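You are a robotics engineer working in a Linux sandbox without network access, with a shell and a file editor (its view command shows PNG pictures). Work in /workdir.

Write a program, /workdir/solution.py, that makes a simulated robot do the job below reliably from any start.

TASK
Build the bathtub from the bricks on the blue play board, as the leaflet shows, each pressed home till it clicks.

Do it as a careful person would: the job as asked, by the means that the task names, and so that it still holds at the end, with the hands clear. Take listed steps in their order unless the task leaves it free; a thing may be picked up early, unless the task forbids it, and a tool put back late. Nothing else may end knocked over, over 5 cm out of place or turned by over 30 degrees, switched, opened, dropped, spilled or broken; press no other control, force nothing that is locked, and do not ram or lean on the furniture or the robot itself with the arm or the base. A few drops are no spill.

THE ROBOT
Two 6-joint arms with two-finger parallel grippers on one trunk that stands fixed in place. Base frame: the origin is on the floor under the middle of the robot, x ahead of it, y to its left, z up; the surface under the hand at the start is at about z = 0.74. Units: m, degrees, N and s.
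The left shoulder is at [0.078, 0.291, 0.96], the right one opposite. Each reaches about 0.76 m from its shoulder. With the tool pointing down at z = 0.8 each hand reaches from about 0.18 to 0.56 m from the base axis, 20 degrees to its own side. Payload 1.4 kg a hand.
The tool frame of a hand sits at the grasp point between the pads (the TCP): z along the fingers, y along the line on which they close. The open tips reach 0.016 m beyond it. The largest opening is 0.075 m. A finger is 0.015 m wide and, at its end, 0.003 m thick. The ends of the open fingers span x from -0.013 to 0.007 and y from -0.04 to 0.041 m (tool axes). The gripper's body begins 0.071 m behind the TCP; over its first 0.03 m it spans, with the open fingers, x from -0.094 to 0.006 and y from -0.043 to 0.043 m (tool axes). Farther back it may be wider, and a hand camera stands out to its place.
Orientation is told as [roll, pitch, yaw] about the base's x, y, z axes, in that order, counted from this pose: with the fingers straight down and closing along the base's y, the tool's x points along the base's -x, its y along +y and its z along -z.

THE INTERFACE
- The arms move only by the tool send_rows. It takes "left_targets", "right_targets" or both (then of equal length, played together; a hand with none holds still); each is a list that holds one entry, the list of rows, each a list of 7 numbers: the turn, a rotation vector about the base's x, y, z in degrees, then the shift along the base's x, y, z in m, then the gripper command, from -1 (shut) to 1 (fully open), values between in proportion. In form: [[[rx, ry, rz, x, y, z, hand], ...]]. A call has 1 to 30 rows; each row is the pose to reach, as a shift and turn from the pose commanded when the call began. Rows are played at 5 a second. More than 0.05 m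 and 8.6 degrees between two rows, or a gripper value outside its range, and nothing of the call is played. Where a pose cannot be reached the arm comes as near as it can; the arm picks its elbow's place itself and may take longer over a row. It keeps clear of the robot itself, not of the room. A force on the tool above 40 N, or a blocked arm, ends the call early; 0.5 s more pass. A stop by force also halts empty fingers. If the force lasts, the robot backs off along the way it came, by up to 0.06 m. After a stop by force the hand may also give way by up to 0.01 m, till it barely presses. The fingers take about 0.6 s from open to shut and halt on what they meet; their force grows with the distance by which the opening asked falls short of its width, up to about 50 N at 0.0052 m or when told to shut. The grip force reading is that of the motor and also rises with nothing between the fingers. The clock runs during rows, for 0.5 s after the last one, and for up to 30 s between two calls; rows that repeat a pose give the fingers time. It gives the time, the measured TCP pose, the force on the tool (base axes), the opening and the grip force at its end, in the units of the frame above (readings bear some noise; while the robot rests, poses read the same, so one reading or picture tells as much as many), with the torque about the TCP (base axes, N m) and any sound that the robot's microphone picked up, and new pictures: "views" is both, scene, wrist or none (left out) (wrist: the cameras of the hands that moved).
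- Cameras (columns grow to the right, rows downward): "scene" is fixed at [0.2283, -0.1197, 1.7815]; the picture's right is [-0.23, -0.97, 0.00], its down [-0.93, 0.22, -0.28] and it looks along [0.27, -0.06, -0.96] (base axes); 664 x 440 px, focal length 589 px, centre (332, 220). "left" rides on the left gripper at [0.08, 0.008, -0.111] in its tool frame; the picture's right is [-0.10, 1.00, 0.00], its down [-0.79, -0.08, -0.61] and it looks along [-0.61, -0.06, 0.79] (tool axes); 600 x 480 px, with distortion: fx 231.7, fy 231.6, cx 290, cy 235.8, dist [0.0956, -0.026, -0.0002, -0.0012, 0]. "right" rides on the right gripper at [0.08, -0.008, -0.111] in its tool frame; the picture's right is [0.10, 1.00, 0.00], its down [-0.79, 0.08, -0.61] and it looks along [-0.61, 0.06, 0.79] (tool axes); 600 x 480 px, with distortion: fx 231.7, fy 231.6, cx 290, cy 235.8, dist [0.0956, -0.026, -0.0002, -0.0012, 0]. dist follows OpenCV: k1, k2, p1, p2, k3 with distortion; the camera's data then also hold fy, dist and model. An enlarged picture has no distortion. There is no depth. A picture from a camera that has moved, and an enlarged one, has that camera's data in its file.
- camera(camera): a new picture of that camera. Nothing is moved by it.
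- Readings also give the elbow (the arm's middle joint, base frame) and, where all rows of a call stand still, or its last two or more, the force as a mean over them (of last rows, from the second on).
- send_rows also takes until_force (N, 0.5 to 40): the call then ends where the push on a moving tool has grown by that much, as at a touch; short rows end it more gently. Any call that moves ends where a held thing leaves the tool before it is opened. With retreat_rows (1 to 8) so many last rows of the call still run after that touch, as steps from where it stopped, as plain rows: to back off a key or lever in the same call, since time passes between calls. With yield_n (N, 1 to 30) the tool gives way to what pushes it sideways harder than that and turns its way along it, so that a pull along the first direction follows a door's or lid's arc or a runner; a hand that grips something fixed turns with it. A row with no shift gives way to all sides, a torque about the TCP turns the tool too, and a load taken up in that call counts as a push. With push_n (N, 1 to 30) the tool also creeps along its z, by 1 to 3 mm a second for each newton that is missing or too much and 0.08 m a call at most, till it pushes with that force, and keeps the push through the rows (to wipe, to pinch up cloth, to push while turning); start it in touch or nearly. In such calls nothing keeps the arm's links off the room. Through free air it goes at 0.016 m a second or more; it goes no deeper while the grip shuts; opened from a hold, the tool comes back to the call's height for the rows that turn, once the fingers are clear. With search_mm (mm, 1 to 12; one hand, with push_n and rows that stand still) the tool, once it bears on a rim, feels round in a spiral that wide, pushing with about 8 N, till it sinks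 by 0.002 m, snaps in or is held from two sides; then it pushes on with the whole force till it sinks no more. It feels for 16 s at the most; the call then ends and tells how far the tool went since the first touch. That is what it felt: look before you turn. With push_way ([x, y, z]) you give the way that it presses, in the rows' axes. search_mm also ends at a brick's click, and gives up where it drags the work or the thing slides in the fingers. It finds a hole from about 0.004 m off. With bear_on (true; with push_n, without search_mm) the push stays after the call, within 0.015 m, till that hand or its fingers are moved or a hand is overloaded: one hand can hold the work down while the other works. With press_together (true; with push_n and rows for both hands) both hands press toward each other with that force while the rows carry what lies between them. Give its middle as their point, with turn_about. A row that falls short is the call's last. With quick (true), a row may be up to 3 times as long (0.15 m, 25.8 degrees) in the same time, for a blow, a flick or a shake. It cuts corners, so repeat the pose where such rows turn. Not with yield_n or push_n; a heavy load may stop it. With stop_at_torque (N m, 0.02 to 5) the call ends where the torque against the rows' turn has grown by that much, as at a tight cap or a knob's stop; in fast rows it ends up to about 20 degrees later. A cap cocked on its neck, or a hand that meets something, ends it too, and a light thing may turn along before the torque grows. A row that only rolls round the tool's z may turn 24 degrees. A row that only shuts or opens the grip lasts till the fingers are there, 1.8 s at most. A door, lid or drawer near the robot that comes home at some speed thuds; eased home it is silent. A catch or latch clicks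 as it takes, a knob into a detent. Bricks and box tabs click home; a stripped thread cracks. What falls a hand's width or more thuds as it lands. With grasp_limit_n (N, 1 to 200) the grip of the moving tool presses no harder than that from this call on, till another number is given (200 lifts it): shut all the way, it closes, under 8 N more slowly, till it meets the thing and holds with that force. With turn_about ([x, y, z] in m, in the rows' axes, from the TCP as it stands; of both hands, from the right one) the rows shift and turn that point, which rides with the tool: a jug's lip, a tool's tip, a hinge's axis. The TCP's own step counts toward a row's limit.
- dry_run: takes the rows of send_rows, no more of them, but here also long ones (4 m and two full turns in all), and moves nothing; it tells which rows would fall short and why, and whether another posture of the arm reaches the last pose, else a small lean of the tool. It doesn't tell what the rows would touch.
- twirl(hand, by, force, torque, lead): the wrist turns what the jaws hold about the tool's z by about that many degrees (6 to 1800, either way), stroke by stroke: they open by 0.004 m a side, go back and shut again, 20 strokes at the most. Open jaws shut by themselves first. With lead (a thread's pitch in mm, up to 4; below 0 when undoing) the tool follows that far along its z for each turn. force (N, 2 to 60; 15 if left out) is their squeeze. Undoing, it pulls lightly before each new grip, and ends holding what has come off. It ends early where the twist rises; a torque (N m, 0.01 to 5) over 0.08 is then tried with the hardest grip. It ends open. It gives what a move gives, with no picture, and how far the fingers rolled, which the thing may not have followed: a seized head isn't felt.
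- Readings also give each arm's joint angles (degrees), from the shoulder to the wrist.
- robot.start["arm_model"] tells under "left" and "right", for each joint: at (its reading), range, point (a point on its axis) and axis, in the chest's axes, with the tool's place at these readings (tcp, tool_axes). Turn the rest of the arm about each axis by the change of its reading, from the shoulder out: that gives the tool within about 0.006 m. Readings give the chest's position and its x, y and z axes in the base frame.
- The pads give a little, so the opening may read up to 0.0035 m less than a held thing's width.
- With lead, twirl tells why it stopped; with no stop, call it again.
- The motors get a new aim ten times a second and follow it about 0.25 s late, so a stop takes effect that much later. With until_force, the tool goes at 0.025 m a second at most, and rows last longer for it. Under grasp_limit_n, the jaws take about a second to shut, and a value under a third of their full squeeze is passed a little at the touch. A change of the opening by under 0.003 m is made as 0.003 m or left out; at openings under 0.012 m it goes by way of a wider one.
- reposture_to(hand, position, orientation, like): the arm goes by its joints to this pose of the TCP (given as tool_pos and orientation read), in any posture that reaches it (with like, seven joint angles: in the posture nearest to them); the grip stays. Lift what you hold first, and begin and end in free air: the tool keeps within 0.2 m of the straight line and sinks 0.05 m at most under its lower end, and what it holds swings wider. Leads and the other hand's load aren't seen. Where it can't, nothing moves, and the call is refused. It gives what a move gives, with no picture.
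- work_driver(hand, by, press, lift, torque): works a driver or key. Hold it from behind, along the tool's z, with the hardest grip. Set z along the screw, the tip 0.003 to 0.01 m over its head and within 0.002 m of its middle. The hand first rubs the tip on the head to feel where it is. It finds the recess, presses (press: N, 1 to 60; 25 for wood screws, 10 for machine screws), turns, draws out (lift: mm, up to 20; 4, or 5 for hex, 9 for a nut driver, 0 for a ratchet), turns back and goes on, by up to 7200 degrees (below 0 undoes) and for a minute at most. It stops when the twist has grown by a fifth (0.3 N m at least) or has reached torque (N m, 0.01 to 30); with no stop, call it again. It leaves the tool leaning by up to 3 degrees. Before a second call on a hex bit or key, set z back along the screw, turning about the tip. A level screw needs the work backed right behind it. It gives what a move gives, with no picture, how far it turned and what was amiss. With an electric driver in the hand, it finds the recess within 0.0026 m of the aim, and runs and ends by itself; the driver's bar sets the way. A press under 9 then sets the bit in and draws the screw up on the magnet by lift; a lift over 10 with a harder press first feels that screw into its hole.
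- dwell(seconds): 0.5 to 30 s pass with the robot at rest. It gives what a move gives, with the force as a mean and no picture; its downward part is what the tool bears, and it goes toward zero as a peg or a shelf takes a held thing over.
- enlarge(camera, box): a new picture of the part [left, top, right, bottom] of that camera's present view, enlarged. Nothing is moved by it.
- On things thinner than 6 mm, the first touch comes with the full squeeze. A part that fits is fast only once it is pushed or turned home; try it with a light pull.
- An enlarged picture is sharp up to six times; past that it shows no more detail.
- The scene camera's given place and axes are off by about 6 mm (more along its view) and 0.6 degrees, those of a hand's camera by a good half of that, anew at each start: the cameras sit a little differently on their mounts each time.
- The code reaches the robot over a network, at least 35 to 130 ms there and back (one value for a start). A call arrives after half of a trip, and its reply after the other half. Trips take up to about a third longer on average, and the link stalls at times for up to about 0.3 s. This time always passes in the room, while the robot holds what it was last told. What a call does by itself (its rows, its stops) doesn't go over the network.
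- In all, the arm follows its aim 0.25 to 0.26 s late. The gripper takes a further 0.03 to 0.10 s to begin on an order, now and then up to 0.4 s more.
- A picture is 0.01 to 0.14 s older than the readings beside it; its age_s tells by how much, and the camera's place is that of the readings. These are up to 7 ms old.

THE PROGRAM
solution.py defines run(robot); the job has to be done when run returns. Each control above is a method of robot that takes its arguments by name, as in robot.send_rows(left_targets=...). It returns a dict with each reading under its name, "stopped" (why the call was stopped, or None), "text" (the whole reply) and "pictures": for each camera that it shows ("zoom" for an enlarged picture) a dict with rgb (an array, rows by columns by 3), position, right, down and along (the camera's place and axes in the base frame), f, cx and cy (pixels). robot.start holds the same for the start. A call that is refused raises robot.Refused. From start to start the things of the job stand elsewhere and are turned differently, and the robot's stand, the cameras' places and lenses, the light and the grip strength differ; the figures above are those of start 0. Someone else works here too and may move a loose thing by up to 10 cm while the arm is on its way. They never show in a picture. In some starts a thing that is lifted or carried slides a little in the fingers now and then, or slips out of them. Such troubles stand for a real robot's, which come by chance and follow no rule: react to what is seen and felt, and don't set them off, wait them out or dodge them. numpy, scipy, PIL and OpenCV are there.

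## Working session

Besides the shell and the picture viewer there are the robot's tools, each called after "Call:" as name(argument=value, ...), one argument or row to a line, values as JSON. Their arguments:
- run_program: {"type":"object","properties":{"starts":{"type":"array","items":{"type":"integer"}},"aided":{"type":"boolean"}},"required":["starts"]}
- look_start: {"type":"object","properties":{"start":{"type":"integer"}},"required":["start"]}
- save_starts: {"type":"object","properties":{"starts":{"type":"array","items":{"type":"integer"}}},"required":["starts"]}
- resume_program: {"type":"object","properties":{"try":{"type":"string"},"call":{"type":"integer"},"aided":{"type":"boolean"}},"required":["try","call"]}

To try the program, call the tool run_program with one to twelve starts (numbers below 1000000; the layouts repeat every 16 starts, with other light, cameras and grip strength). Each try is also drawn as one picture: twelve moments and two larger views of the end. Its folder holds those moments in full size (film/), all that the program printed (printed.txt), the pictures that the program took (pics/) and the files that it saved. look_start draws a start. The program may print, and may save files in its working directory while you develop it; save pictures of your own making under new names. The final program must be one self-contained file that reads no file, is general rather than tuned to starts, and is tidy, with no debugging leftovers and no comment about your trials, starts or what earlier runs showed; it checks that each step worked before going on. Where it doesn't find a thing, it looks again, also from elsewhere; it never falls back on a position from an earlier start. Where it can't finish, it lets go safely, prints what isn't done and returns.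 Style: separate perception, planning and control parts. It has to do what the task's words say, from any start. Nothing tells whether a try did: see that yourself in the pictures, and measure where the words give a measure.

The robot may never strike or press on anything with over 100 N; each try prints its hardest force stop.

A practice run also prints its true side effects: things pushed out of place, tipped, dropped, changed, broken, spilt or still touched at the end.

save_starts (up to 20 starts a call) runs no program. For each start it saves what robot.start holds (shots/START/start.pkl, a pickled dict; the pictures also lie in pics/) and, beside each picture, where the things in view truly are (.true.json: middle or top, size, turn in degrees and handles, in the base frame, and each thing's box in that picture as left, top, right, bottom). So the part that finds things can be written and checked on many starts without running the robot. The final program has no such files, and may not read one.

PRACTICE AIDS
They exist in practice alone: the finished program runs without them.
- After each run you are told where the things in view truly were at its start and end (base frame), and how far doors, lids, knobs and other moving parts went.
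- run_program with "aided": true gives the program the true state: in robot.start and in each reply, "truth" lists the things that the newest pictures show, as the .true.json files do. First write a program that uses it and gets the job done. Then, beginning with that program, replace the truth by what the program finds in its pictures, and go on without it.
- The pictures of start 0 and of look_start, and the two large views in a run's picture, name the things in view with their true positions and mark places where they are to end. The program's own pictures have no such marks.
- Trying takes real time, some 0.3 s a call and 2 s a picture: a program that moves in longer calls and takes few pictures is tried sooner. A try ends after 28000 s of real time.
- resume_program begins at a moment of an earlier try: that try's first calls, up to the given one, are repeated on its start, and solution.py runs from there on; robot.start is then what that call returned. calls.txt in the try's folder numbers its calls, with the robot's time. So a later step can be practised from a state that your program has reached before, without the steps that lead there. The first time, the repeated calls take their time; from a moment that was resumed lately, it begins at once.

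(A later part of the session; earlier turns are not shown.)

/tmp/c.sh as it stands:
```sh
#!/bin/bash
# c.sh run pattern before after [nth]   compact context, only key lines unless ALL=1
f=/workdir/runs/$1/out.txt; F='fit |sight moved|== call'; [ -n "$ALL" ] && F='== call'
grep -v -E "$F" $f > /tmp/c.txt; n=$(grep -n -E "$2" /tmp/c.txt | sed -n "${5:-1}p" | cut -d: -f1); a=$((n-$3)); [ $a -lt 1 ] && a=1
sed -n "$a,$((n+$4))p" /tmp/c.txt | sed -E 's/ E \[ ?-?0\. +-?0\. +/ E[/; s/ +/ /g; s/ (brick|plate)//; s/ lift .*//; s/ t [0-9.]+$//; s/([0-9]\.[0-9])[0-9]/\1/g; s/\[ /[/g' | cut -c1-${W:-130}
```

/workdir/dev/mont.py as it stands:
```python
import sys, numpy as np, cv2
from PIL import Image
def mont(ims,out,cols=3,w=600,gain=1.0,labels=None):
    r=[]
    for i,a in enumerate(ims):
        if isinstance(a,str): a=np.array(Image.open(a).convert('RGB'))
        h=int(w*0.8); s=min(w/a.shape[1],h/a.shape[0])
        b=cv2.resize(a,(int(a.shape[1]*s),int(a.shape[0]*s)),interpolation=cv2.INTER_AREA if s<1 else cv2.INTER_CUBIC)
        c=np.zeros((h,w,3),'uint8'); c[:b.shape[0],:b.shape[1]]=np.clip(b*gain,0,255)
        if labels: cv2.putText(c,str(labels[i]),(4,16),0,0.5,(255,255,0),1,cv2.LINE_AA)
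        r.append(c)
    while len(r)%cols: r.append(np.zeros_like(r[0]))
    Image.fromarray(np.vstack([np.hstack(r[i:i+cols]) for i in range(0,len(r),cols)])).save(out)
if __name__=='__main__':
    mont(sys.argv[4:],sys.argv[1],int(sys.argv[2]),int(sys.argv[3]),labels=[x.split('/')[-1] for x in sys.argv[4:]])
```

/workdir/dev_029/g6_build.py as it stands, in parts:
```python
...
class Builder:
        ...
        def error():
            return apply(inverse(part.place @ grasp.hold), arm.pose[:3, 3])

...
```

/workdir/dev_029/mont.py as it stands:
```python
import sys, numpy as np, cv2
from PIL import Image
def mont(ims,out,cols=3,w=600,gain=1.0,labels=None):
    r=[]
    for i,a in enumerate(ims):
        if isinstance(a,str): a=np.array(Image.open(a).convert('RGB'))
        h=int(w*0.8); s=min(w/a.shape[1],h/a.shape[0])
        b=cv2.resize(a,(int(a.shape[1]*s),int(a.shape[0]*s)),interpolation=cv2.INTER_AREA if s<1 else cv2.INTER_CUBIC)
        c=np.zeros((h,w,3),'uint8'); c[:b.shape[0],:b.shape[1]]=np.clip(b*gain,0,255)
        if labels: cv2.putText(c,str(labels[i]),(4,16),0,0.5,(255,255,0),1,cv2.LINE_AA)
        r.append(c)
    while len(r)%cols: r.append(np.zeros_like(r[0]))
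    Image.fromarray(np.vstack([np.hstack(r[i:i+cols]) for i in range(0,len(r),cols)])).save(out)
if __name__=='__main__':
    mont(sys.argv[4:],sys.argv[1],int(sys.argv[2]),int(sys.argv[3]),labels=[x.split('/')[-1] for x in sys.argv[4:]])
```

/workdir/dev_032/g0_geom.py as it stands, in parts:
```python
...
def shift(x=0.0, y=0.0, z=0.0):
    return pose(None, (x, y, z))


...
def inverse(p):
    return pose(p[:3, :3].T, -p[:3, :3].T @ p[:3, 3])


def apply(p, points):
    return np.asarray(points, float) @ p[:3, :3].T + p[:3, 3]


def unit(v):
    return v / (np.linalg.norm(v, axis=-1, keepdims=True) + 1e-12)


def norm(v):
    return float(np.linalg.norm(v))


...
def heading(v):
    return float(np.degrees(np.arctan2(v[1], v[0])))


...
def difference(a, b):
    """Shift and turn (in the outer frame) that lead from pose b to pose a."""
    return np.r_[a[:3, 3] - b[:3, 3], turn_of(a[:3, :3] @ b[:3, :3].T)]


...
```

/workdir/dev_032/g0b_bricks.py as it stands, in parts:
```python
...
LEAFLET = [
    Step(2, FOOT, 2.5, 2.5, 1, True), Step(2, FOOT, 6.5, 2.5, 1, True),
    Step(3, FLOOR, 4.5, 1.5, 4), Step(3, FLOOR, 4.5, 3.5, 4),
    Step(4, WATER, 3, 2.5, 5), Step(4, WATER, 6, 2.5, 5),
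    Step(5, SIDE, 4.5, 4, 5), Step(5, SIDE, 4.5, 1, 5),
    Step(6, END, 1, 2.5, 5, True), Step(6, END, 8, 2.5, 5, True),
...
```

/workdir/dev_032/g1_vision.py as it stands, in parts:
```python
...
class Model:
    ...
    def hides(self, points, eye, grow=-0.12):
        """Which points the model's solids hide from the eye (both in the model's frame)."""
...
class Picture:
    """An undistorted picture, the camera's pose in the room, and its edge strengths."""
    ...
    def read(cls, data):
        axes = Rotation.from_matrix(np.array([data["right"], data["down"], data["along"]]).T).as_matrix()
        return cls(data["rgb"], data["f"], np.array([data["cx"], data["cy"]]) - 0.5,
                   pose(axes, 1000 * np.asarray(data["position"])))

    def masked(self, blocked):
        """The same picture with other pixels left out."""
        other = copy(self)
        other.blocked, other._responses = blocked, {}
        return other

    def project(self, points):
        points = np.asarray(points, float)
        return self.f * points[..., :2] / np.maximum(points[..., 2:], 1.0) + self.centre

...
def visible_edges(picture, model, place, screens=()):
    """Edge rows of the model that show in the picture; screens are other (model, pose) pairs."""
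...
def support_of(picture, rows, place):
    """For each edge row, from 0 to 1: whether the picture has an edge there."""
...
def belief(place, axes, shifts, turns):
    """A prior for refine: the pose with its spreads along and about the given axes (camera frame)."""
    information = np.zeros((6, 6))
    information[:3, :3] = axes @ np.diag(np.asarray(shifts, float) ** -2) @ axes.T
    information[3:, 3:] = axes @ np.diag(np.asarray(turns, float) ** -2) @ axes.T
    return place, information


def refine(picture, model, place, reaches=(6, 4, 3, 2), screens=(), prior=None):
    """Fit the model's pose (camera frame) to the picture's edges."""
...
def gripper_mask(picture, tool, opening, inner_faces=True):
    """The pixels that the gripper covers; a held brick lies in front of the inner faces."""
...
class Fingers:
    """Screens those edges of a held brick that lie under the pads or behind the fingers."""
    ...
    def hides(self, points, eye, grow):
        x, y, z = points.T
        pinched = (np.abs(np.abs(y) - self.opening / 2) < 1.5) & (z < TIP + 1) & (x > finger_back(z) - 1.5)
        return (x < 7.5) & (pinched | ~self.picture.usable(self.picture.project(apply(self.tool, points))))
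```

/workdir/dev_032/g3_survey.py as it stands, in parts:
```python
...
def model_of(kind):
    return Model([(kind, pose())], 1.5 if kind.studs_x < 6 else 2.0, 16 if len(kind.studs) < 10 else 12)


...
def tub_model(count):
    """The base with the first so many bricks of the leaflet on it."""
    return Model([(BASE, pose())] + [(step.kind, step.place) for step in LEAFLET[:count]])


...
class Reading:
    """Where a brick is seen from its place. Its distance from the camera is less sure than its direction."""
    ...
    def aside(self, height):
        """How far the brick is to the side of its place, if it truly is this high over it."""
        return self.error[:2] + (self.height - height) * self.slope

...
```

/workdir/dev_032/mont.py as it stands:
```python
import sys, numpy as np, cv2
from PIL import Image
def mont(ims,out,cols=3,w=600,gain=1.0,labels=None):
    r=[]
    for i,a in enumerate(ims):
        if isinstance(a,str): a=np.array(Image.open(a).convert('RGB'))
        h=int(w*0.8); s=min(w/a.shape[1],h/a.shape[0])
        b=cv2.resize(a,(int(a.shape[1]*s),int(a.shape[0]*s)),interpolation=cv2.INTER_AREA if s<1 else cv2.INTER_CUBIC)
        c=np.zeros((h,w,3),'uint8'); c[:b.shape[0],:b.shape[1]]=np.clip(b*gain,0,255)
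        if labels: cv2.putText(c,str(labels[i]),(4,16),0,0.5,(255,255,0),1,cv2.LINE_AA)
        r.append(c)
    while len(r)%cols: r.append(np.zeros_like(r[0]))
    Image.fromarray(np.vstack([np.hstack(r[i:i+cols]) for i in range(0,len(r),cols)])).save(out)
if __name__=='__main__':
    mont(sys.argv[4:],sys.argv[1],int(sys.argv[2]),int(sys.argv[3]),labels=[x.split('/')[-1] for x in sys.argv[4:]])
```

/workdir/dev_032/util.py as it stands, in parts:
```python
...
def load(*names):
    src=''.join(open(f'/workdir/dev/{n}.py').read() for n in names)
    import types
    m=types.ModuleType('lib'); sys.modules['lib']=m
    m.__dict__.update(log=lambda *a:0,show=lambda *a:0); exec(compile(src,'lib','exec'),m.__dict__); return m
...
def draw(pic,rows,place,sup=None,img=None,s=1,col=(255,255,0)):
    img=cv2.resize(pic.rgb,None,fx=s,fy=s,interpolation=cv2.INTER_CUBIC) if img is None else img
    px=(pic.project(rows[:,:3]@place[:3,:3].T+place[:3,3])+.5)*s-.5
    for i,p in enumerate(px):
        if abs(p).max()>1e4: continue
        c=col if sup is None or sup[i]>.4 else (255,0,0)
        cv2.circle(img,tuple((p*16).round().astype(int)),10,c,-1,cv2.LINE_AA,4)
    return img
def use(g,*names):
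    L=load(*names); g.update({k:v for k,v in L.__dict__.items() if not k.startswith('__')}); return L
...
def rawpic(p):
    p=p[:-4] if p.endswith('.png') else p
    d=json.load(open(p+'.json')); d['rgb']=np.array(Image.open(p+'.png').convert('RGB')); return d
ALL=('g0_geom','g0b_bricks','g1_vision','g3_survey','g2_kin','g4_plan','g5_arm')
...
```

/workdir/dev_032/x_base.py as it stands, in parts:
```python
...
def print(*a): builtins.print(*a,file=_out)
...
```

```bash
cat > /tmp/b/b2.py <<'EOF'
import sys; sys.path.insert(0,'/workdir/dev')
from util import *
use(globals(),*ALL)
E=[]
for f in sorted(glob.glob('/tmp/rp/032_*.pkl')): E+=pickle.load(open(f,'rb'))
for st in range(6,18):
    out=[]
    for e in E:
        if e['step']==st and e['clicks'] and abs(e['h'])<2:
            step=LEAFLET[st]; place=e['cam']@e['tic']@inverse(e['hold']); r=Reading(step,e['tub'],place,e['cam'][:3,3])
            s=unit(r.slope); a=r.aside(0); out.append((e['run'][-2:],a@s,a@[-s[1],s[0]],r.height,heading(s)))
    print(st,LEAFLET[st].kind,'slope dir %.0f'%np.median([o[4] for o in out]),' '.join('%s:(%.1f %.1f z%.1f)'%o[:4] for o in out))
EOF
cd /tmp/b; python b2.py
```

```text
6 white 1x6 brick slope dir -84 36:(-0.1 -0.1 z0.5) 37:(-0.0 0.0 z0.4) 38:(-0.0 -0.0 z0.4) 39:(-0.1 -0.0 z0.6) 41:(-0.0 -0.0 z0.5) 42:(-0.1 0.0 z0.4) 44:(-0.1 -0.0 z0.4) 45:(-0.1 0.0 z0.4) 47:(-0.0 -0.0 z0.4)
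7 white 1x6 brick slope dir -84 36:(-0.1 -0.1 z0.6) 37:(0.0 -0.0 z0.8) 38:(-0.0 -0.1 z0.9) 39:(-0.0 -0.1 z0.9) 41:(-0.1 -0.1 z1.1) 42:(-0.0 0.0 z0.8) 44:(-0.0 -0.2 z0.8) 45:(-0.0 -0.1 z0.9) 47:(-0.0 -0.0 z-0.1)
8 white 1x4 brick slope dir 5 36:(-0.1 0.1 z0.7) 37:(-0.1 -0.1 z0.5) 38:(-0.1 -0.1 z0.4) 39:(-0.1 -0.1 z0.6) 41:(-0.1 -0.1 z0.5) 42:(-0.0 -0.1 z0.7) 44:(-0.1 -0.1 z0.4) 45:(-0.1 -0.0 z0.5) 47:(-0.1 -0.0 z0.6)
9 white 1x4 brick slope dir 6 36:(-0.1 0.0 z0.6) 37:(-0.0 -0.0 z0.5) 38:(-0.0 -0.1 z0.7) 39:(-0.1 -0.0 z0.6) 41:(-0.1 -0.0 z0.5) 42:(-0.0 -0.1 z0.7) 44:(-0.1 -0.2 z0.6) 45:(-0.1 -0.0 z0.6) 47:(-0.1 0.0 z0.5)
10 pink 2x2 round brick slope dir 6 36:(0.0 0.1 z0.2) 37:(0.1 0.1 z-0.1) 38:(0.0 -0.1 z0.1) 39:(0.1 -0.0 z-0.1) 41:(0.1 0.0 z0.0) 42:(-0.0 0.2 z0.2) 44:(0.2 0.0 z-0.1) 45:(0.1 0.0 z0.0) 47:(0.0 -0.2 z0.1)
11 brown 1x4 plate slope dir 10 36:(0.1 -0.0 z0.1) 37:(0.1 -0.1 z0.2) 38:(-0.0 -0.0 z0.3) 39:(-0.1 -0.2 z0.4) 41:(0.1 -0.1 z0.3) 42:(0.1 -0.3 z0.4) 44:(0.1 -0.1 z0.5) 45:(0.0 -0.0 z0.1) 47:(0.0 -0.1 z0.2)
12 purple 1x2 brick slope dir 7 36:(-0.2 -0.1 z1.7) 37:(-0.2 -0.0 z2.1) 38:(0.8 -0.3 z1.6) 39:(0.7 -0.4 z1.5) 41:(-0.5 -0.1 z1.8) 42:(0.6 -0.5 z1.1) 44:(-0.1 -0.3 z1.6) 45:(0.6 -0.3 z1.3) 47:(0.8 -0.2 z1.5)
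13 grey 1x2 brick slope dir 8 36:(-0.1 -0.2 z1.0) 37:(0.1 -0.4 z0.3) 38:(-0.6 2.4 z4.7) 38:(-1.4 0.4 z8.7) 38:(-1.0 0.0 z9.4) 38:(-1.4 0.9 z7.8) 38:(1.4 -1.2 z4.2) 38:(1.0 -1.3 z4.4) 38:(-0.4 -0.2 z1.9) 39:(0.2 -0.4 z0.6) 42:(0.1 -0.8 z1.0) 44:(-0.7 -0.5 z3.3) 44:(-0.4 -0.6 z3.7) 44:(-0.6 -0.6 z4.1) 45:(0.4 -0.3 z1.3) 47:(-0.1 -0.7 z0.5)
14 blue 1x1 round brick slope dir 7 36:(-0.1 0.0 z-0.3) 37:(-0.3 0.1 z1.2) 39:(-0.1 0.0 z0.7) 42:(-0.4 0.0 z1.2) 44:(-0.2 0.0 z0.8) 45:(0.7 -0.1 z-4.6) 47:(-0.5 0.2 z0.7)
15 red 1x1 round brick slope dir 3 36:(0.3 -0.1 z1.8) 37:(-0.0 -0.2 z3.2) 37:(0.1 -0.5 z3.0) 42:(0.5 0.1 z1.4) 45:(0.2 0.0 z1.3) 47:(0.4 0.2 z1.6)
16 grey 1x2 brick slope dir 5 36:(-0.8 -0.4 z3.4) 36:(-0.6 -0.3 z3.9) 36:(-0.4 -0.2 z1.7) 37:(-0.1 -0.1 z1.1) 45:(-0.5 -0.2 z3.1) 45:(-0.6 -0.3 z2.6)
17 grey 2x2 brick slope dir 6 36:(-0.1 0.3 z-0.2) 37:(0.2 0.1 z-0.1) 45:(0.6 0.2 z5.9)
```

```bash
cat > /tmp/b/v1.py <<'EOF'
import sys; sys.path.insert(0,'/workdir/dev')
from util import *
use(globals(),*ALL)
E=[]
for f in sorted(glob.glob('/tmp/rp/032_*.pkl')): E+=pickle.load(open(f,'rb'))
ims=[]
for a in sys.argv[1:]:
    run,st,k=a.split(':'); es=[e for e in E if e['run'][-2:]==run and e['step']==int(st)]; e=es[int(k)]
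    pic=Picture.read(rawpic(e['pic'])); pic.camera=e['cam']; tool=e['tic']; step=LEAFLET[e['step']]; model=model_of(step.kind)
    tubp=inverse(pic.camera)@e['tub']; place=tool@inverse(e['hold']); tm=tub_model(e['step'])
    rows=visible_edges(pic,model,place,[(tm,tubp),(Fingers(pic,tool,e['width']),tool)])
    pm=pic.masked(gripper_mask(pic,tool,e['width'])); trows=visible_edges(pm,tm,tubp,[(model,place)])
    S=4; img=draw(pic,rows,place,support_of(pic,rows,place),s=S); img=draw(pic,trows,tubp,support_of(pic,trows,tubp),img,s=S,col=(0,255,255))
    c=(pic.project(apply(place,model.centre))*S).astype(int); raw=cv2.resize(pic.rgb,None,fx=S,fy=S,interpolation=cv2.INTER_CUBIC)
    def crop(i): i=cv2.copyMakeBorder(i,500,500,500,500,0); return i[c[1]+500-450:c[1]+500+450,c[0]+500-330:c[0]+500+330]
    ims.append(crop(img))
cv2.imwrite('/tmp/m.jpg',np.hstack(ims)[...,::-1],[1,92])
EOF
cd /tmp/b; python v1.py 47:13:-1 47:12:-1 42:13:-1
```

```text
(no output)
```

View /tmp/m.jpg

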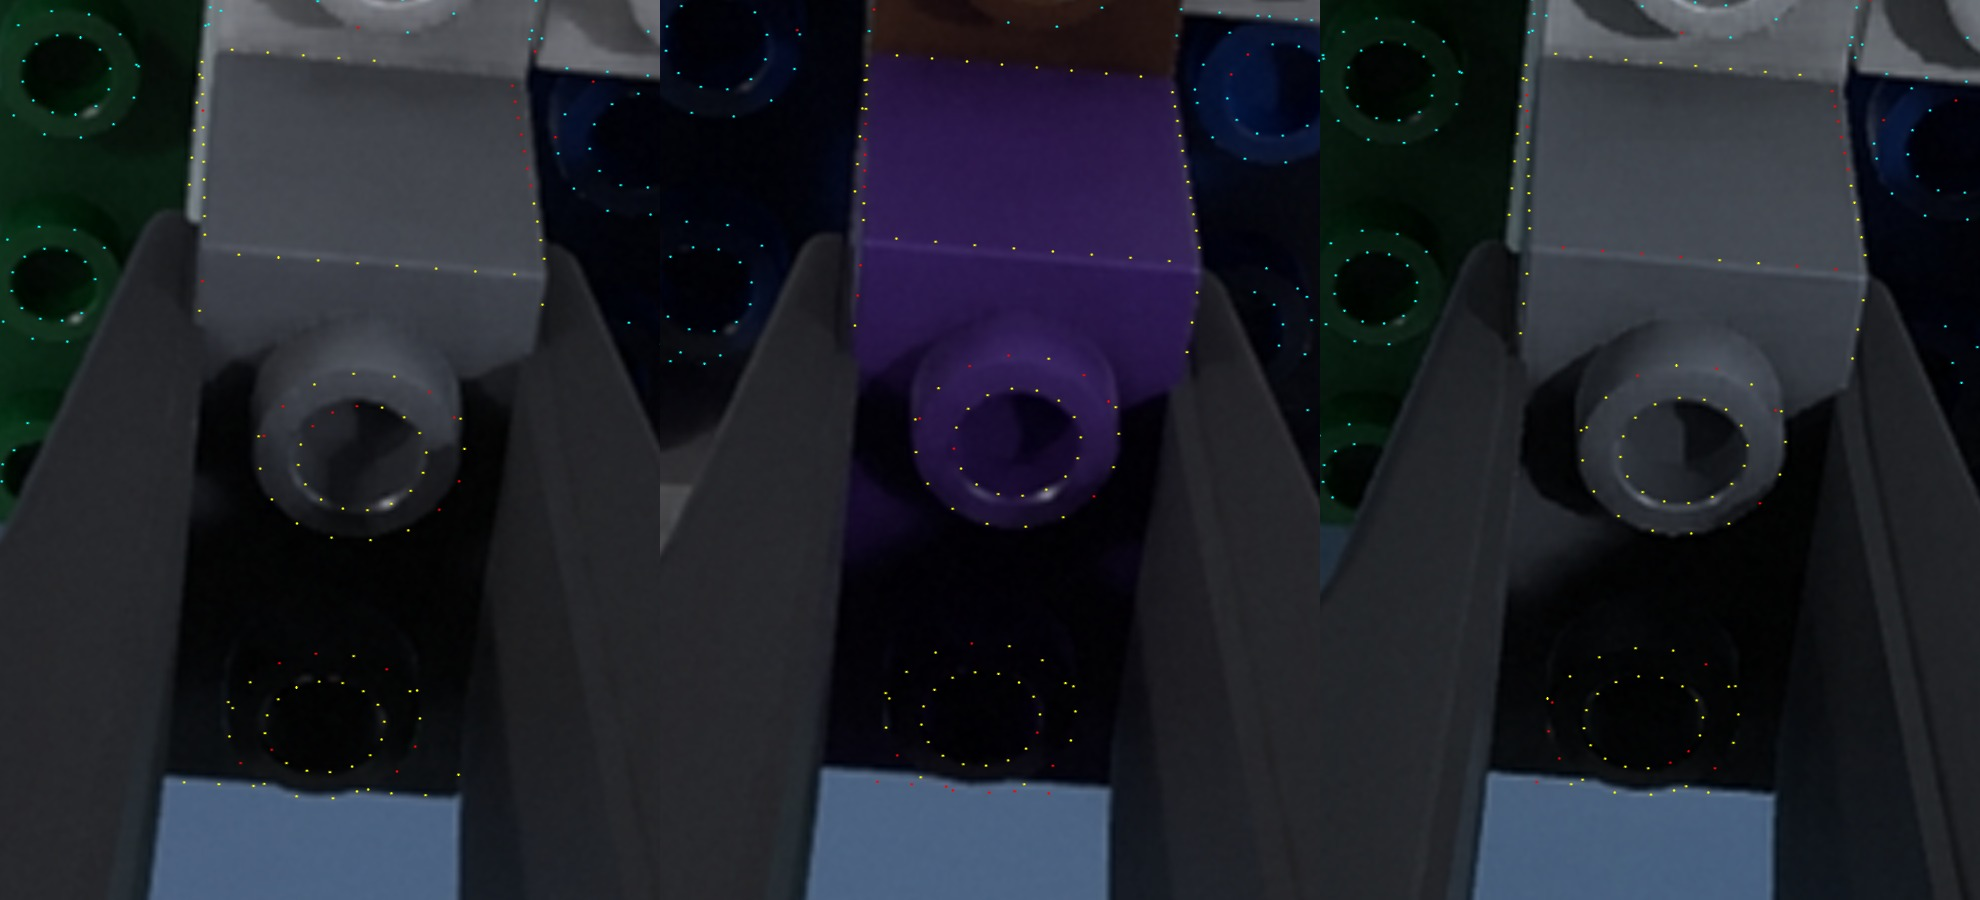

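```bash
cd /workdir/runs; python - <<'EOF'
import re,glob,numpy as np
np.set_printoptions(suppress=True,precision=1,linewidth=200)
for f in sorted(glob.glob('03[0-2]_*/out.txt')):
    cur=None;n=0;prev=''
    for l in open(f):
        if l.startswith('PICK'): cur=l.split(' at ')[0][5:]; n=0; prev='pick'
        m=re.search(r'held (\S+) slid \[(.*?)\]',l)
        if 'press' in l[:6]: prev='press'
        if 'hop' in l[:8]: prev='hop'
        if m:
            v=np.array(m.group(2).split(),float); n+=1
            big=not re.search('1x1|1x2',cur)
            if big and (np.linalg.norm(v[:3])>2.5 or abs(v[4])>3): print(f[:11],cur[:22],n,prev,m.group(1),v)
            prev='move'
EOF
```

```text
031_start2/ white 2x8 plate right 1 pick 0.79/0.63 [-0.1  0.1  2.5 -0.   0.4 -0.1]
032_start37 brown 1x4 plate right 1 pick 0.77/0.62 [-1.  -0.1 -0.5 -0.8 -3.8  0.2]
032_start39 white 1x4 brick right 1 pick 0.78/0.73 [ 1.5  0.2 -0.7 -0.5  3.1 -0.6]
032_start41 brown 1x4 plate left 1 pick 0.74/0.67 [-3.4  0.1  4.8 -2.  -2.7  0.2]
032_start45 white 1x6 brick right 1 pick 0.84/0.76 [ 2.4 -0.1 -1.2 -0.1  3.5 -0.4]
032_start45 white 1x6 brick right 12 hop 0.72/0.64 [-0.1  2.9  0.4 -7.2 -0.  -0. ]
032_start45 grey 2x2 brick right 7 press 0.43/0.41 [ 1.6  2.8 -0.6 -0.7  0.1 -0.9]
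032_start45 grey 2x2 brick right 8 move 0.50/0.47 [12.1  8.7  7.7  1.   1.8 -1.4]
032_start45 grey 2x2 brick right 9 move 0.49/0.44 [-0.4 -2.   1.3 -0.1  4.7  0.5]
032_start45 grey 2x2 brick right 10 move 0.45/0.43 [-2.  -0.2  2.5  0.1  0.7 -0.9]
032_start47 green 6x10 plate right 1 pick 0.38/0.28 [ 0.2 -3.5  2.   0.5 -0.3 -1.6]
032_start47 green 6x10 plate right 2 move 0.38/0.28 [ 0.2 -3.5  2.   0.5 -0.3 -1.6]
```

```bash
cat > /tmp/b/b3.py <<'EOF'
import sys; sys.path.insert(0,'/workdir/dev')
from util import *
L=use(globals(),*ALL)
from itertools import groupby
E=[]
for f in sorted(glob.glob('/tmp/rp/032_*.pkl')): E+=pickle.load(open(f,'rb'))
def reduced(model,tool,hold):
    eye=inverse(tool)[:3,3]*[1,0,1]; m=copy(model); m.edges=model.edges[~model.hides(model.edges[:,:3],apply(hold,eye))]; return m
def anchored(e,pic,hold0,guess,sig,red,att):
    step=LEAFLET[e['step']]; model=model_of(step.kind); tool=e['tic']
    if red: model=reduced(model,tool,hold0)
    screens=[(tub_model(e['step']),inverse(pic.camera)@e['tub']),(Fingers(pic,tool,e['width']),tool)]
    p=pic.masked(0*pic.blocked); nominal=tool@inverse(hold0)
    n=apply(nominal,model.centre); s=unit(n); cr=unit(np.cross(tool[:3,1],s)); axes=np.c_[cr,np.cross(s,cr),s]
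    info=belief(nominal,axes,(5,.5,sig),(1,1,1))[1]; info[3:,3:]=belief(nominal,tool[:3,:3],(1,1,1),att)[1][3:,3:]
    place=tool@inverse(guess); c=apply(place,model.centre); start=shift(*(c*n[2]/c[2]-n))@nominal
    return refine(p,model,start,(6,4,3,2,2),screens,(nominal,info))
if __name__=='__main__':
  H=[]
  for (run,seq),g in groupby(E,key=lambda e:(e['run'],e['seq'])):
    g=[e for e in g if e['clicks'] and abs(e['h'])<2 and abs(e['error'][2])<3.3 and norm(e['error'][3:5])<3 and e['step']>=11]
    if g: H.append(g[-1])
  P=[]
  for e in H: pic=Picture.read(rawpic(e['pic'])); pic.camera=e['cam']; P.append(pic)
  for v in [(5,0,(2,5,2)),(5,0,(.15,3,.15)),(5,1,(.15,3,.15)),(.1,1,(.15,3,.15)),(.1,1,(.15,.5,.15)),(.1,0,(.15,.5,.15)),(.1,1,(.05,.1,.05))]:
    print(v); R={}
    for e,pic in zip(H,P):
        fit=anchored(e,pic,e['hold0'],e['hold'],*v); r=Reading(LEAFLET[e['step']],e['tub'],e['cam']@fit.place,e['cam'][:3,3])
        s=unit(r.slope); a=r.aside(0); R.setdefault(e['step'],[]).append((a@s,a@[-s[1],s[0]],r.height,r.error[3],r.error[4]))
    print('   '+' | '.join('%d: '%k+' '.join('%.1f±%.1f'%(m,d) for m,d in zip(np.mean(x,0)[:3],np.std(x,0))) for k,x in sorted(R.items())))
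EOF
cd /tmp/b; python b3.py
```

```text
(5, 0, (2, 5, 2))
   11: 0.0±0.1 -0.1±0.1 0.3±0.2 | 12: -0.3±0.8 -0.1±0.1 1.7±0.8 | 13: -0.1±0.3 -0.3±0.2 1.4±0.7 | 14: -0.4±0.1 0.1±0.1 1.3±0.4 | 15: -0.3±0.5 -0.1±0.1 2.3±0.8 | 16: -0.3±0.2 -0.2±0.1 1.8±0.6 | 17: 0.1±0.1 0.2±0.1 -0.2±0.1
(5, 0, (0.15, 3, 0.15))
   11: 0.1±0.1 0.1±0.2 -0.0±0.4 | 12: -0.2±0.6 0.1±0.1 1.3±1.3 | 13: 0.0±0.2 0.1±0.1 0.8±0.9 | 14: -0.3±0.1 0.1±0.1 1.3±0.4 | 15: -0.2±0.3 -0.2±0.3 2.5±1.5 | 16: -0.0±0.0 -0.0±0.1 1.6±0.3 | 17: 0.0±0.2 0.6±0.3 -0.4±0.1
(5, 1, (0.15, 3, 0.15))
   11: 0.1±0.1 0.1±0.2 -0.1±0.5 | 12: -0.1±0.7 0.1±0.1 1.1±1.2 | 13: 0.0±0.2 0.1±0.1 0.6±0.8 | 14: -0.3±0.1 0.1±0.1 1.3±0.4 | 15: -0.2±0.4 -0.2±0.3 2.6±1.5 | 16: -0.1±0.1 0.0±0.1 1.3±0.2 | 17: 0.0±0.2 0.6±0.3 -0.4±0.1
(0.1, 1, (0.15, 3, 0.15))
   11: 0.1±0.1 0.2±0.2 0.1±0.2 | 12: 0.3±0.2 0.0±0.3 -1.0±4.0 | 13: 0.3±0.2 0.1±0.1 0.0±1.4 | 14: -0.2±0.2 0.1±0.1 0.7±0.4 | 15: -0.2±0.3 -0.1±0.2 0.3±0.8 | 16: -0.1±0.2 0.0±0.1 0.4±0.8 | 17: -0.1±0.3 0.6±0.4 0.7±0.5
(0.1, 1, (0.15, 0.5, 0.15))
   11: 0.1±0.1 0.2±0.2 0.0±0.2 | 12: 0.1±0.2 0.1±0.3 -1.1±4.0 | 13: 0.3±0.3 0.1±0.1 0.0±1.3 | 14: -0.1±0.3 0.1±0.1 0.7±0.4 | 15: -0.4±0.3 -0.1±0.3 0.2±0.6 | 16: -0.1±0.2 0.0±0.1 0.4±0.8 | 17: 0.0±0.2 0.6±0.4 0.7±0.5
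(0.1, 0, (0.15, 0.5, 0.15))
   11: 0.1±0.1 0.2±0.2 0.0±0.2 | 12: 0.1±0.2 0.0±0.3 -1.1±4.0 | 13: 0.3±0.3 0.1±0.1 0.0±1.3 | 14: -0.1±0.3 0.1±0.1 0.7±0.4 | 15: -0.4±0.3 -0.1±0.3 0.2±0.7 | 16: -0.1±0.2 0.0±0.1 0.4±0.8 | 17: 0.0±0.2 0.6±0.4 0.7±0.5
(0.1, 1, (0.05, 0.1, 0.05))
   11: 0.0±0.3 0.2±0.2 0.0±0.2 | 12: 0.1±0.2 0.1±0.3 -1.1±4.0 | 13: 0.3±0.4 0.1±0.1 0.0±1.2 | 14: -0.1±0.3 0.1±0.1 0.7±0.4 | 15: -0.5±0.2 -0.1±0.3 0.2±0.6 | 16: -0.1±0.2 0.0±0.1 0.4±0.8 | 17: 0.1±0.2 0.6±0.4 0.8±0.5
```

```bash
cd /tmp/b; python v1.py 42:14:0 42:14:-1 44:15:0
```

```text
(no output)
```

View /tmp/m.jpg

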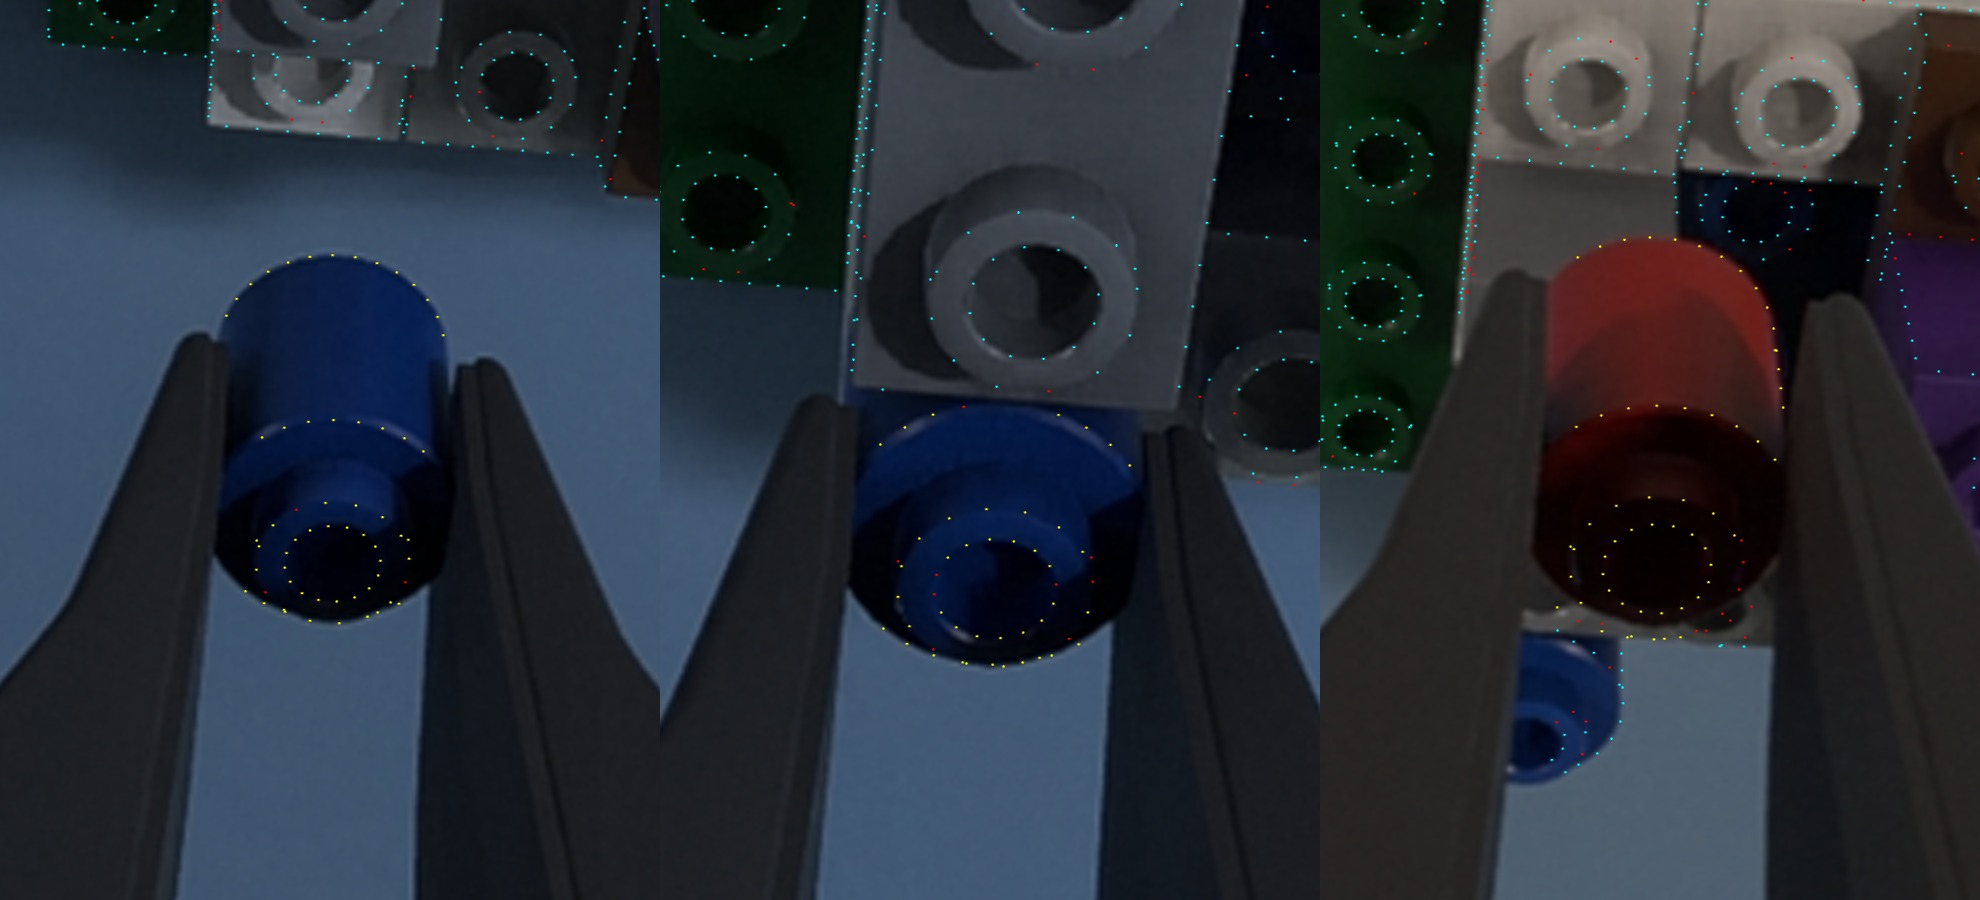

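```bash
cat > /tmp/b/b4.py <<'EOF'
from b3 import *
for a in sys.argv[1:]:
  run,st=a.split(':')
  for (r_,seq),g in groupby([e for e in E if e['run'][-2:]==run and e['step']==int(st)],key=lambda e:(e['run'],e['seq'])):
    print(run,st,'seq',seq)
    for e in g:
        pic=Picture.read(rawpic(e['pic'])); pic.camera=e['cam']; tool=e['tic']; model=model_of(LEAFLET[e['step']].kind)
        fit=anchored(e,pic,e['hold0'],e['hold'],.1,1,(.15,1.5,.15)); r=Reading(LEAFLET[e['step']],e['tub'],e['cam']@fit.place,e['cam'][:3,3])
        n=apply(tool@inverse(e['hold0']),model.centre); c=apply(fit.place,model.centre); s=unit(n); cr=unit(np.cross(tool[:3,1],s))
        d=difference(inverse(tool)@fit.place,inverse(e['hold0']))
        print('  ',(e['act'] or '-')[:3],e['clicks'],'cr %.1f p %.1f sc %.2f w %.1f'%((c-n)@cr,d[4],fit.score,e['width']),'err',np.round(r.error,1),'h %.1f'%r.centred_height,'tubz %.1f'%e['tub'][2,3])
EOF
cd /tmp/b; python b4.py 37:15 38:14 42:14 44:15 | sed -E 's/ +/ /g'
```

```text
37 15 seq 18
 - 0 cr -0.3 p -0.9 sc 0.73 w 14.4 err [-3.1 -1.6 45.6 0.1 -0.8 0. ] h 41.0 tubz 747.0
 - 0 cr -0.2 p -0.5 sc 0.67 w 14.4 err [-0.3 -2.1 23.7 -0.4 0.5 -0. ] h 23.1 tubz 747.0
 - 0 cr -0.5 p -2.4 sc 0.67 w 14.4 err [ 0.9 -1.7 20.2 -2.1 -3.1 0. ] h 21.5 tubz 747.0
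 - 0 cr -0.6 p -2.4 sc 0.64 w 14.4 err [ 1. -1.8 20.4 -1.5 -1.6 0. ] h 21.8 tubz 747.0
 - 0 cr -0.2 p -0.5 sc 0.66 w 14.4 err [-2.6 -0.2 18.1 -1. 1. 0. ] h 14.2 tubz 747.0
 - 0 cr -0.5 p -2.0 sc 0.64 w 14.4 err [-2.4 -1.6 5.6 -1.7 0.4 -0. ] h 1.7 tubz 747.0
 - 0 cr -0.4 p -1.3 sc 0.64 w 14.4 err [-2.6 -1.6 5.5 -1.9 1. -0. ] h 1.5 tubz 747.0
 - 0 cr 0.0 p 0.1 sc 0.63 w 14.4 err [-1.6 -0.2 4. -1.6 1.2 -0. ] h 1.7 tubz 747.0
37 15 seq 20
 - 0 cr -1.7 p -0.8 sc 0.71 w 14.4 err [-0.9 8.2 41.7 0.6 -1.5 0. ] h 41.6 tubz 747.0
 - 0 cr -1.6 p -0.4 sc 0.67 w 14.4 err [ 1.1 0.2 26.1 -0.4 -0.4 0. ] h 27.6 tubz 747.0
 - 0 cr -1.6 p -1.1 sc 0.67 w 14.4 err [-4.9 -1.3 9.2 -0.7 -0.9 -0. ] h 2.5 tubz 747.0
 - 0 cr -1.7 p -1.5 sc 0.67 w 14.4 err [-5.4 -2. 5.3 -1.8 0. -0. ] h -2.4 tubz 747.0
 - 0 cr -1.7 p -1.4 sc 0.70 w 14.4 err [-4.2 0.8 20.9 -1.8 0.5 0. ] h 14.8 tubz 747.0
 - 0 cr -1.7 p -1.3 sc 0.71 w 14.4 err [-4. 0.3 11.6 -1.9 0.1 0. ] h 5.9 tubz 747.0
 - 0 cr -1.7 p -1.3 sc 0.68 w 14.4 err [-1.3 0.1 5.2 -2.1 -0.2 -0. ] h 3.4 tubz 747.0
 pre 1 cr -3.1 p -0.4 sc 0.61 w 14.4 err [-0.1 -0.5 -0.7 -1.6 1.5 0. ] h -0.9 tubz 747.0
 pre 1 cr -3.3 p 0.2 sc 0.63 w 14.4 err [ 0.1 -0.3 -0.9 -1.6 1.5 0. ] h -0.8 tubz 747.0
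38 14 seq 17
 - 0 cr -0.2 p 0.4 sc 0.76 w 14.2 err [ 1. -0.9 49.1 1. -1.9 0. ] h 50.2 tubz 747.0
 - 1 cr -0.2 p 0.7 sc 0.78 w 14.2 err [-8.7 -2.2 23. 0.3 0.8 -0. ] h 10.2 tubz 747.0
 - 1 cr -0.1 p 0.6 sc 0.75 w 14.2 err [-8.1 -2.1 23.1 -0.2 0.1 -0. ] h 11.3 tubz 747.0
 - 1 cr -0.1 p 0.5 sc 0.80 w 14.2 err [-8. -2.1 23.2 -0.3 -1.2 -0. ] h 12.2 tubz 747.0
 pre 1 cr -0.1 p 1.6 sc 0.72 w 14.2 err [-7.9 -2. 23. 0.1 -0.6 0. ] h 12.3 tubz 747.0
 pre 1 cr -4.5 p 0.6 sc 0.43 w 14.2 err [-0.5 -2.1 21.9 -0.1 -3. 0. ] h 21.0 tubz 747.0
 pre 1 cr -3.5 p 1.0 sc 0.38 w 14.2 err [-2.6 -2.2 21. -1. -0.9 0. ] h 17.5 tubz 747.0
42 14 seq 15
 - 0 cr -0.3 p -1.5 sc 0.74 w 14.3 err [ 3. 1.3 40. 0.6 -2.4 -0. ] h 44.2 tubz 747.0
42 14 seq 16
 - 0 cr -1.0 p -1.1 sc 0.77 w 14.3 err [ 2.6 3.1 41.3 -0.4 -1.2 -0. ] h 45.4 tubz 747.0
42 14 seq 18
 - 0 cr -0.3 p -1.6 sc 0.72 w 14.3 err [-0.1 3.3 41.6 -0.2 -2.1 -0. ] h 42.0 tubz 747.0
42 14 seq 19
 - 0 cr -1.3 p -0.7 sc 0.76 w 14.3 err [ 3.2 5. 41.8 -0.3 -0.8 -0. ] h 47.5 tubz 747.0
 - 0 cr -1.2 p -0.6 sc 0.80 w 14.3 err [ 0.1 3.4 22.6 -0.3 -0.8 0. ] h 23.5 tubz 747.0
 - 0 cr -1.2 p -0.7 sc 0.83 w 14.3 err [ 4. -0.8 15. -0. -1.8 0. ] h 20.3 tubz 747.0
 - 0 cr -1.2 p 0.1 sc 0.81 w 14.3 err [ 2.3 -0.7 4.4 -0.1 -1.1 -0. ] h 7.5 tubz 747.0
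 - 0 cr -1.1 p -0.0 sc 0.83 w 14.3 err [ 0.5 0.8 4.3 0.4 -0.8 -0. ] h 5.3 tubz 747.0
 - 0 cr -1.1 p 0.0 sc 0.82 w 14.3 err [-0.2 -0. 3.3 0.2 -0.4 -0. ] h 3.0 tubz 747.0
 pre 1 cr -1.2 p 0.2 sc 0.79 w 14.3 err [-0.2 0.1 0. 0.3 -0.2 -0. ] h -0.2 tubz 747.0
44 15 seq 16
 - 0 cr -0.4 p -0.7 sc 0.73 w 14.4 err [-2.8 3.2 42.6 0.8 -1.3 0. ] h 39.6 tubz 747.0
44 15 seq 17
 - 0 cr -0.3 p -0.8 sc 0.75 w 14.4 err [-7.3 -0.1 44.9 0.2 -0.5 -0. ] h 35.1 tubz 747.0
 - 0 cr -0.2 p -1.3 sc 0.69 w 14.4 err [-2.5 0.3 27.3 0.3 -0.7 0. ] h 24.0 tubz 747.0
 - 0 cr -0.2 p -0.9 sc 0.68 w 14.4 err [-2.8 0.3 11.4 0.4 0.2 -0. ] h 7.6 tubz 747.0
 - 0 cr -0.2 p -0.9 sc 0.71 w 14.4 err [-2.6 -0.6 5.1 -0.7 0.4 -0. ] h 1.2 tubz 747.0
 - 0 cr -0.2 p -0.7 sc 0.67 w 14.4 err [-1.1 -0.1 4.9 -0.5 0.3 -0. ] h 3.4 tubz 747.0
 pre 0 cr -0.3 p -1.0 sc 0.70 w 14.4 err [-1. -0.1 5. -0.9 0.4 -0. ] h 3.5 tubz 747.0
 - 0 cr -0.3 p -0.9 sc 0.70 w 14.4 err [-1. 0. 5. -0.9 0.7 -0. ] h 3.7 tubz 747.0
 pre 0 cr -0.3 p -0.7 sc 0.70 w 14.4 err [-1. -0.3 4.9 0.6 0.5 -0. ] h 3.4 tubz 747.0
 - 0 cr -0.3 p -0.9 sc 0.69 w 14.4 err [-1.1 -0.1 5. 0.6 0.4 -0. ] h 3.4 tubz 747.0
 pre 0 cr -0.2 p -1.1 sc 0.74 w 14.4 err [-1.2 -0.1 5. -0.9 0.1 -0. ] h 3.3 tubz 747.0
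 - 0 cr -0.3 p -1.0 sc 0.69 w 14.4 err [-1.1 0. 5. -0.9 0.3 -0. ] h 3.4 tubz 747.0
 reg 0 cr 2.7 p 0.5 sc 0.40 w 14.8 err [-3.4 0.2 1. -1. 1.9 -0. ] h -4.0 tubz 747.0
```

```bash
cd /workdir; /tmp/c.sh 032_start44 "REGRIP" 26 22 1 | grep -v "held" | cut -c1-120; grep -c REGRIP runs/032_*/out.txt | tr '\n' ' '
```

```text
 gauge [-2.0 0.3 26.6 -0.0 -0.4 0. ] h 23.8 x 0.6 lean 0.0 level None
 gauge [-2.5 0.3 11.0 1.2 0.0 -0. ] h 7.5 x 0.7 lean -0.0 level None
 gauge [-3.0 -0.6 5.9 0.3 0.3 -0. ] h 1.4 x 0.2 lean -0.0 level 4.1
 hop [-1.8 -0.5 0. 0. ]
 gauge [-1.6 -0.2 6.0 0.1 -0.2 -0. ] h 3.6 x 0.0 lean -0.0 level 4.1
press 29 right [-0.1 0.2 0. ] dq [0.1 0.4 -0.7 0.9 0.4 0.1] None
 gauge [-1.0 -0.1 5.1 -1.0 0.2 -0. ] h 3.5 x 0.0 lean 0.0 level 4.1
 hop [-0.3 -0.0 0. 0. ]
 gauge [-1.1 -0.0 5.3 -1.2 0.5 -0. ] h 3.7 x 0.0 lean 0.0 level 4.1
press 38 right [1.2 -0.5 0. ] dq [-0.7 -0.4 0.6 -0.5 -1.5 -0.7] None
 gauge [-1.2 -0.1 5.3 1.3 0.1 -0. ] h 3.6 x 0.0 lean -0.0 level 4.1
 hop [-0.3 0.4 0. 0. ]
 gauge [-1.5 -0.2 5.9 1.2 -0.0 -0. ] h 3.6 x 0.0 lean -0.0 level 4.1
press 38 right [-1.2 0.0 0. ] dq [0.7 0.1 -0.2 0.1 1.5 0.7] None
 gauge [-1.4 -0.1 5.5 0.0 -0.0 -0. ] h 3.4 x 0.0 lean -0.0 level 4.1
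 hop [-0.2 -0.3 0. 0. ]
 gauge [-1.3 -0.0 5.4 0.1 0.1 -0. ] h 3.5 x 0.1 lean -0.0 level 4.1
REGRIP
press 38 right [-0.1 -0.1 0. ] dq [0.1 0.4 0. -0.2 0.2 0.1] None
 gauge [-4.1 0.3 4.8 0.0 -6.1 -0. ] h -1.3 x 0.8 lean -0.0 level 4.1
ANEW
Looking again, because the red 1x1 round has slid in the fingers.
SETBACK call 701
 HEARD click None
DOWN red 1x1 round [4.5 1.1 57.0 -1.2 -0.9 -0.6]
[355] view gr60:77 gr4:83
survey missing ['red 1x1 round']
[356] view gr60:40 gr2:81 gr4:79
survey missing ['red 1x1 round']
[357] view gr2:86 gr4:79
survey missing ['red 1x1 round']
[358] view gr60:81
survey missing ['red 1x1 round']
[359] view 
survey missing ['red 1x1 round']
[360] view 
survey missing ['red 1x1 round']
[361] view 
runs/032_start36/out.txt:1 runs/032_start37/out.txt:0 runs/032_start38/out.txt:4 runs/032_start39/out.txt:0 runs/032_start40/out.txt:0 runs/032_start41/out.txt:4 runs/032_start42/out.txt:0 runs/032_start43/out.txt:1 runs/032_start44/out.txt:1 runs/032_start45/out.txt:1 runs/032_start46/out.txt:0 runs/032_start47/out.txt:0 
```

```bash
cd /workdir; python - <<'EOF'
import re,glob,collections
# presses per step until the click, for gauges that looked engaged
T=collections.defaultdict(list)
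for f in sorted(glob.glob('runs/032_*/out.txt')):
    s='';
    for l in open(f):
        if l.startswith('SET '): s=''
        if l.startswith('press'): s+=('P' if ' 38 ' in l[:10] else 'p')+('!' if 'click' in l else '')
        if 'push stopped' in l: s+='s'
        if l.startswith('   hop'): s+='.'
        if l.startswith('ANEW'): s+='A'
        if l.startswith('REGRIP'): s+='R'
        if l.startswith('DONE'): T[int(l.split()[1])].append(s)
for k in sorted(T): print(k,' '.join(T[k]))
EOF
```

```text
1 ..p! .p! .p! ..p...sp p! ..sp p..p! ..p.sPAp.p! .p! .p! .p! p!
2 p!P .p! ...p! .p! ..p.p! .p! ..p! ..p! .p! .p! .p!
3 ..p! .p! .p! .pP! p! .p! .p! .p! .p! ..p! ..p!
4 .p! ..p! ...p! .p! p! ..p! ...p! ..p! .p! .p! ..p!
5 .p! .p! .p! .p! p! ...p! ..p! ...p! .p! ..p! .p!
6 .p! ..p! .p! ...p! p! p! .p! p! ..p! p! .p!
7 .p! ..p! p! .p! p! p..p! .p! p! .p! ..p! p.p!
8 A.p! ......p! .p! .p! p! p! .p! ...p! .....p.A.........A........p! ..Ap! .p!
9 .....p.p! .p! .p.p! .p! .p.p! .p! .p.P! .p! .p! .p! .p!
10 ..p! .p.p! ..p! .p! .p! .p..pP..p! .p! .p! ...p! ...p! .p!
11 .p! p! ......p! p! p! ......p! ....p! p! ..p! ...p! p!
12 ..p! .p! .p! .p! p! .p! ..p! p! p..p! .p! p!
13 .p! .p! .p! p! ..p.p.p.p...pPsPRsPsPRsPsPRPPRP! .p.p! .pPPRP ..p! ..p! ..p!
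14 ..p! .p........p.A.p..p.p.p.p! ..p....psPsPRsPApsPsPRsPApsPsPRsPApsPsP .A.......p! .p! .p.p.p...p.A.p.Ap.P...Ap.p......p.p.p.p.A....p! ...p!PP p.......p! ....A...p.p.p.P.p.p..Ap..A...p!
15 p! .....p! ....p! ..p! ..p!sP .p! ....A.....p! ..p!
16 ..p! Ap!P .p! .p.p! A.p! .p!
17 .p.p!PP! ....pP! .p!P ....p!
18 pPPRP! .....p! pPPRPA ..p!
```

```bash
cd /tmp/b; python v1.py 44:15:-2 44:15:-1 45:17:-3
```

```text
(no output)
```

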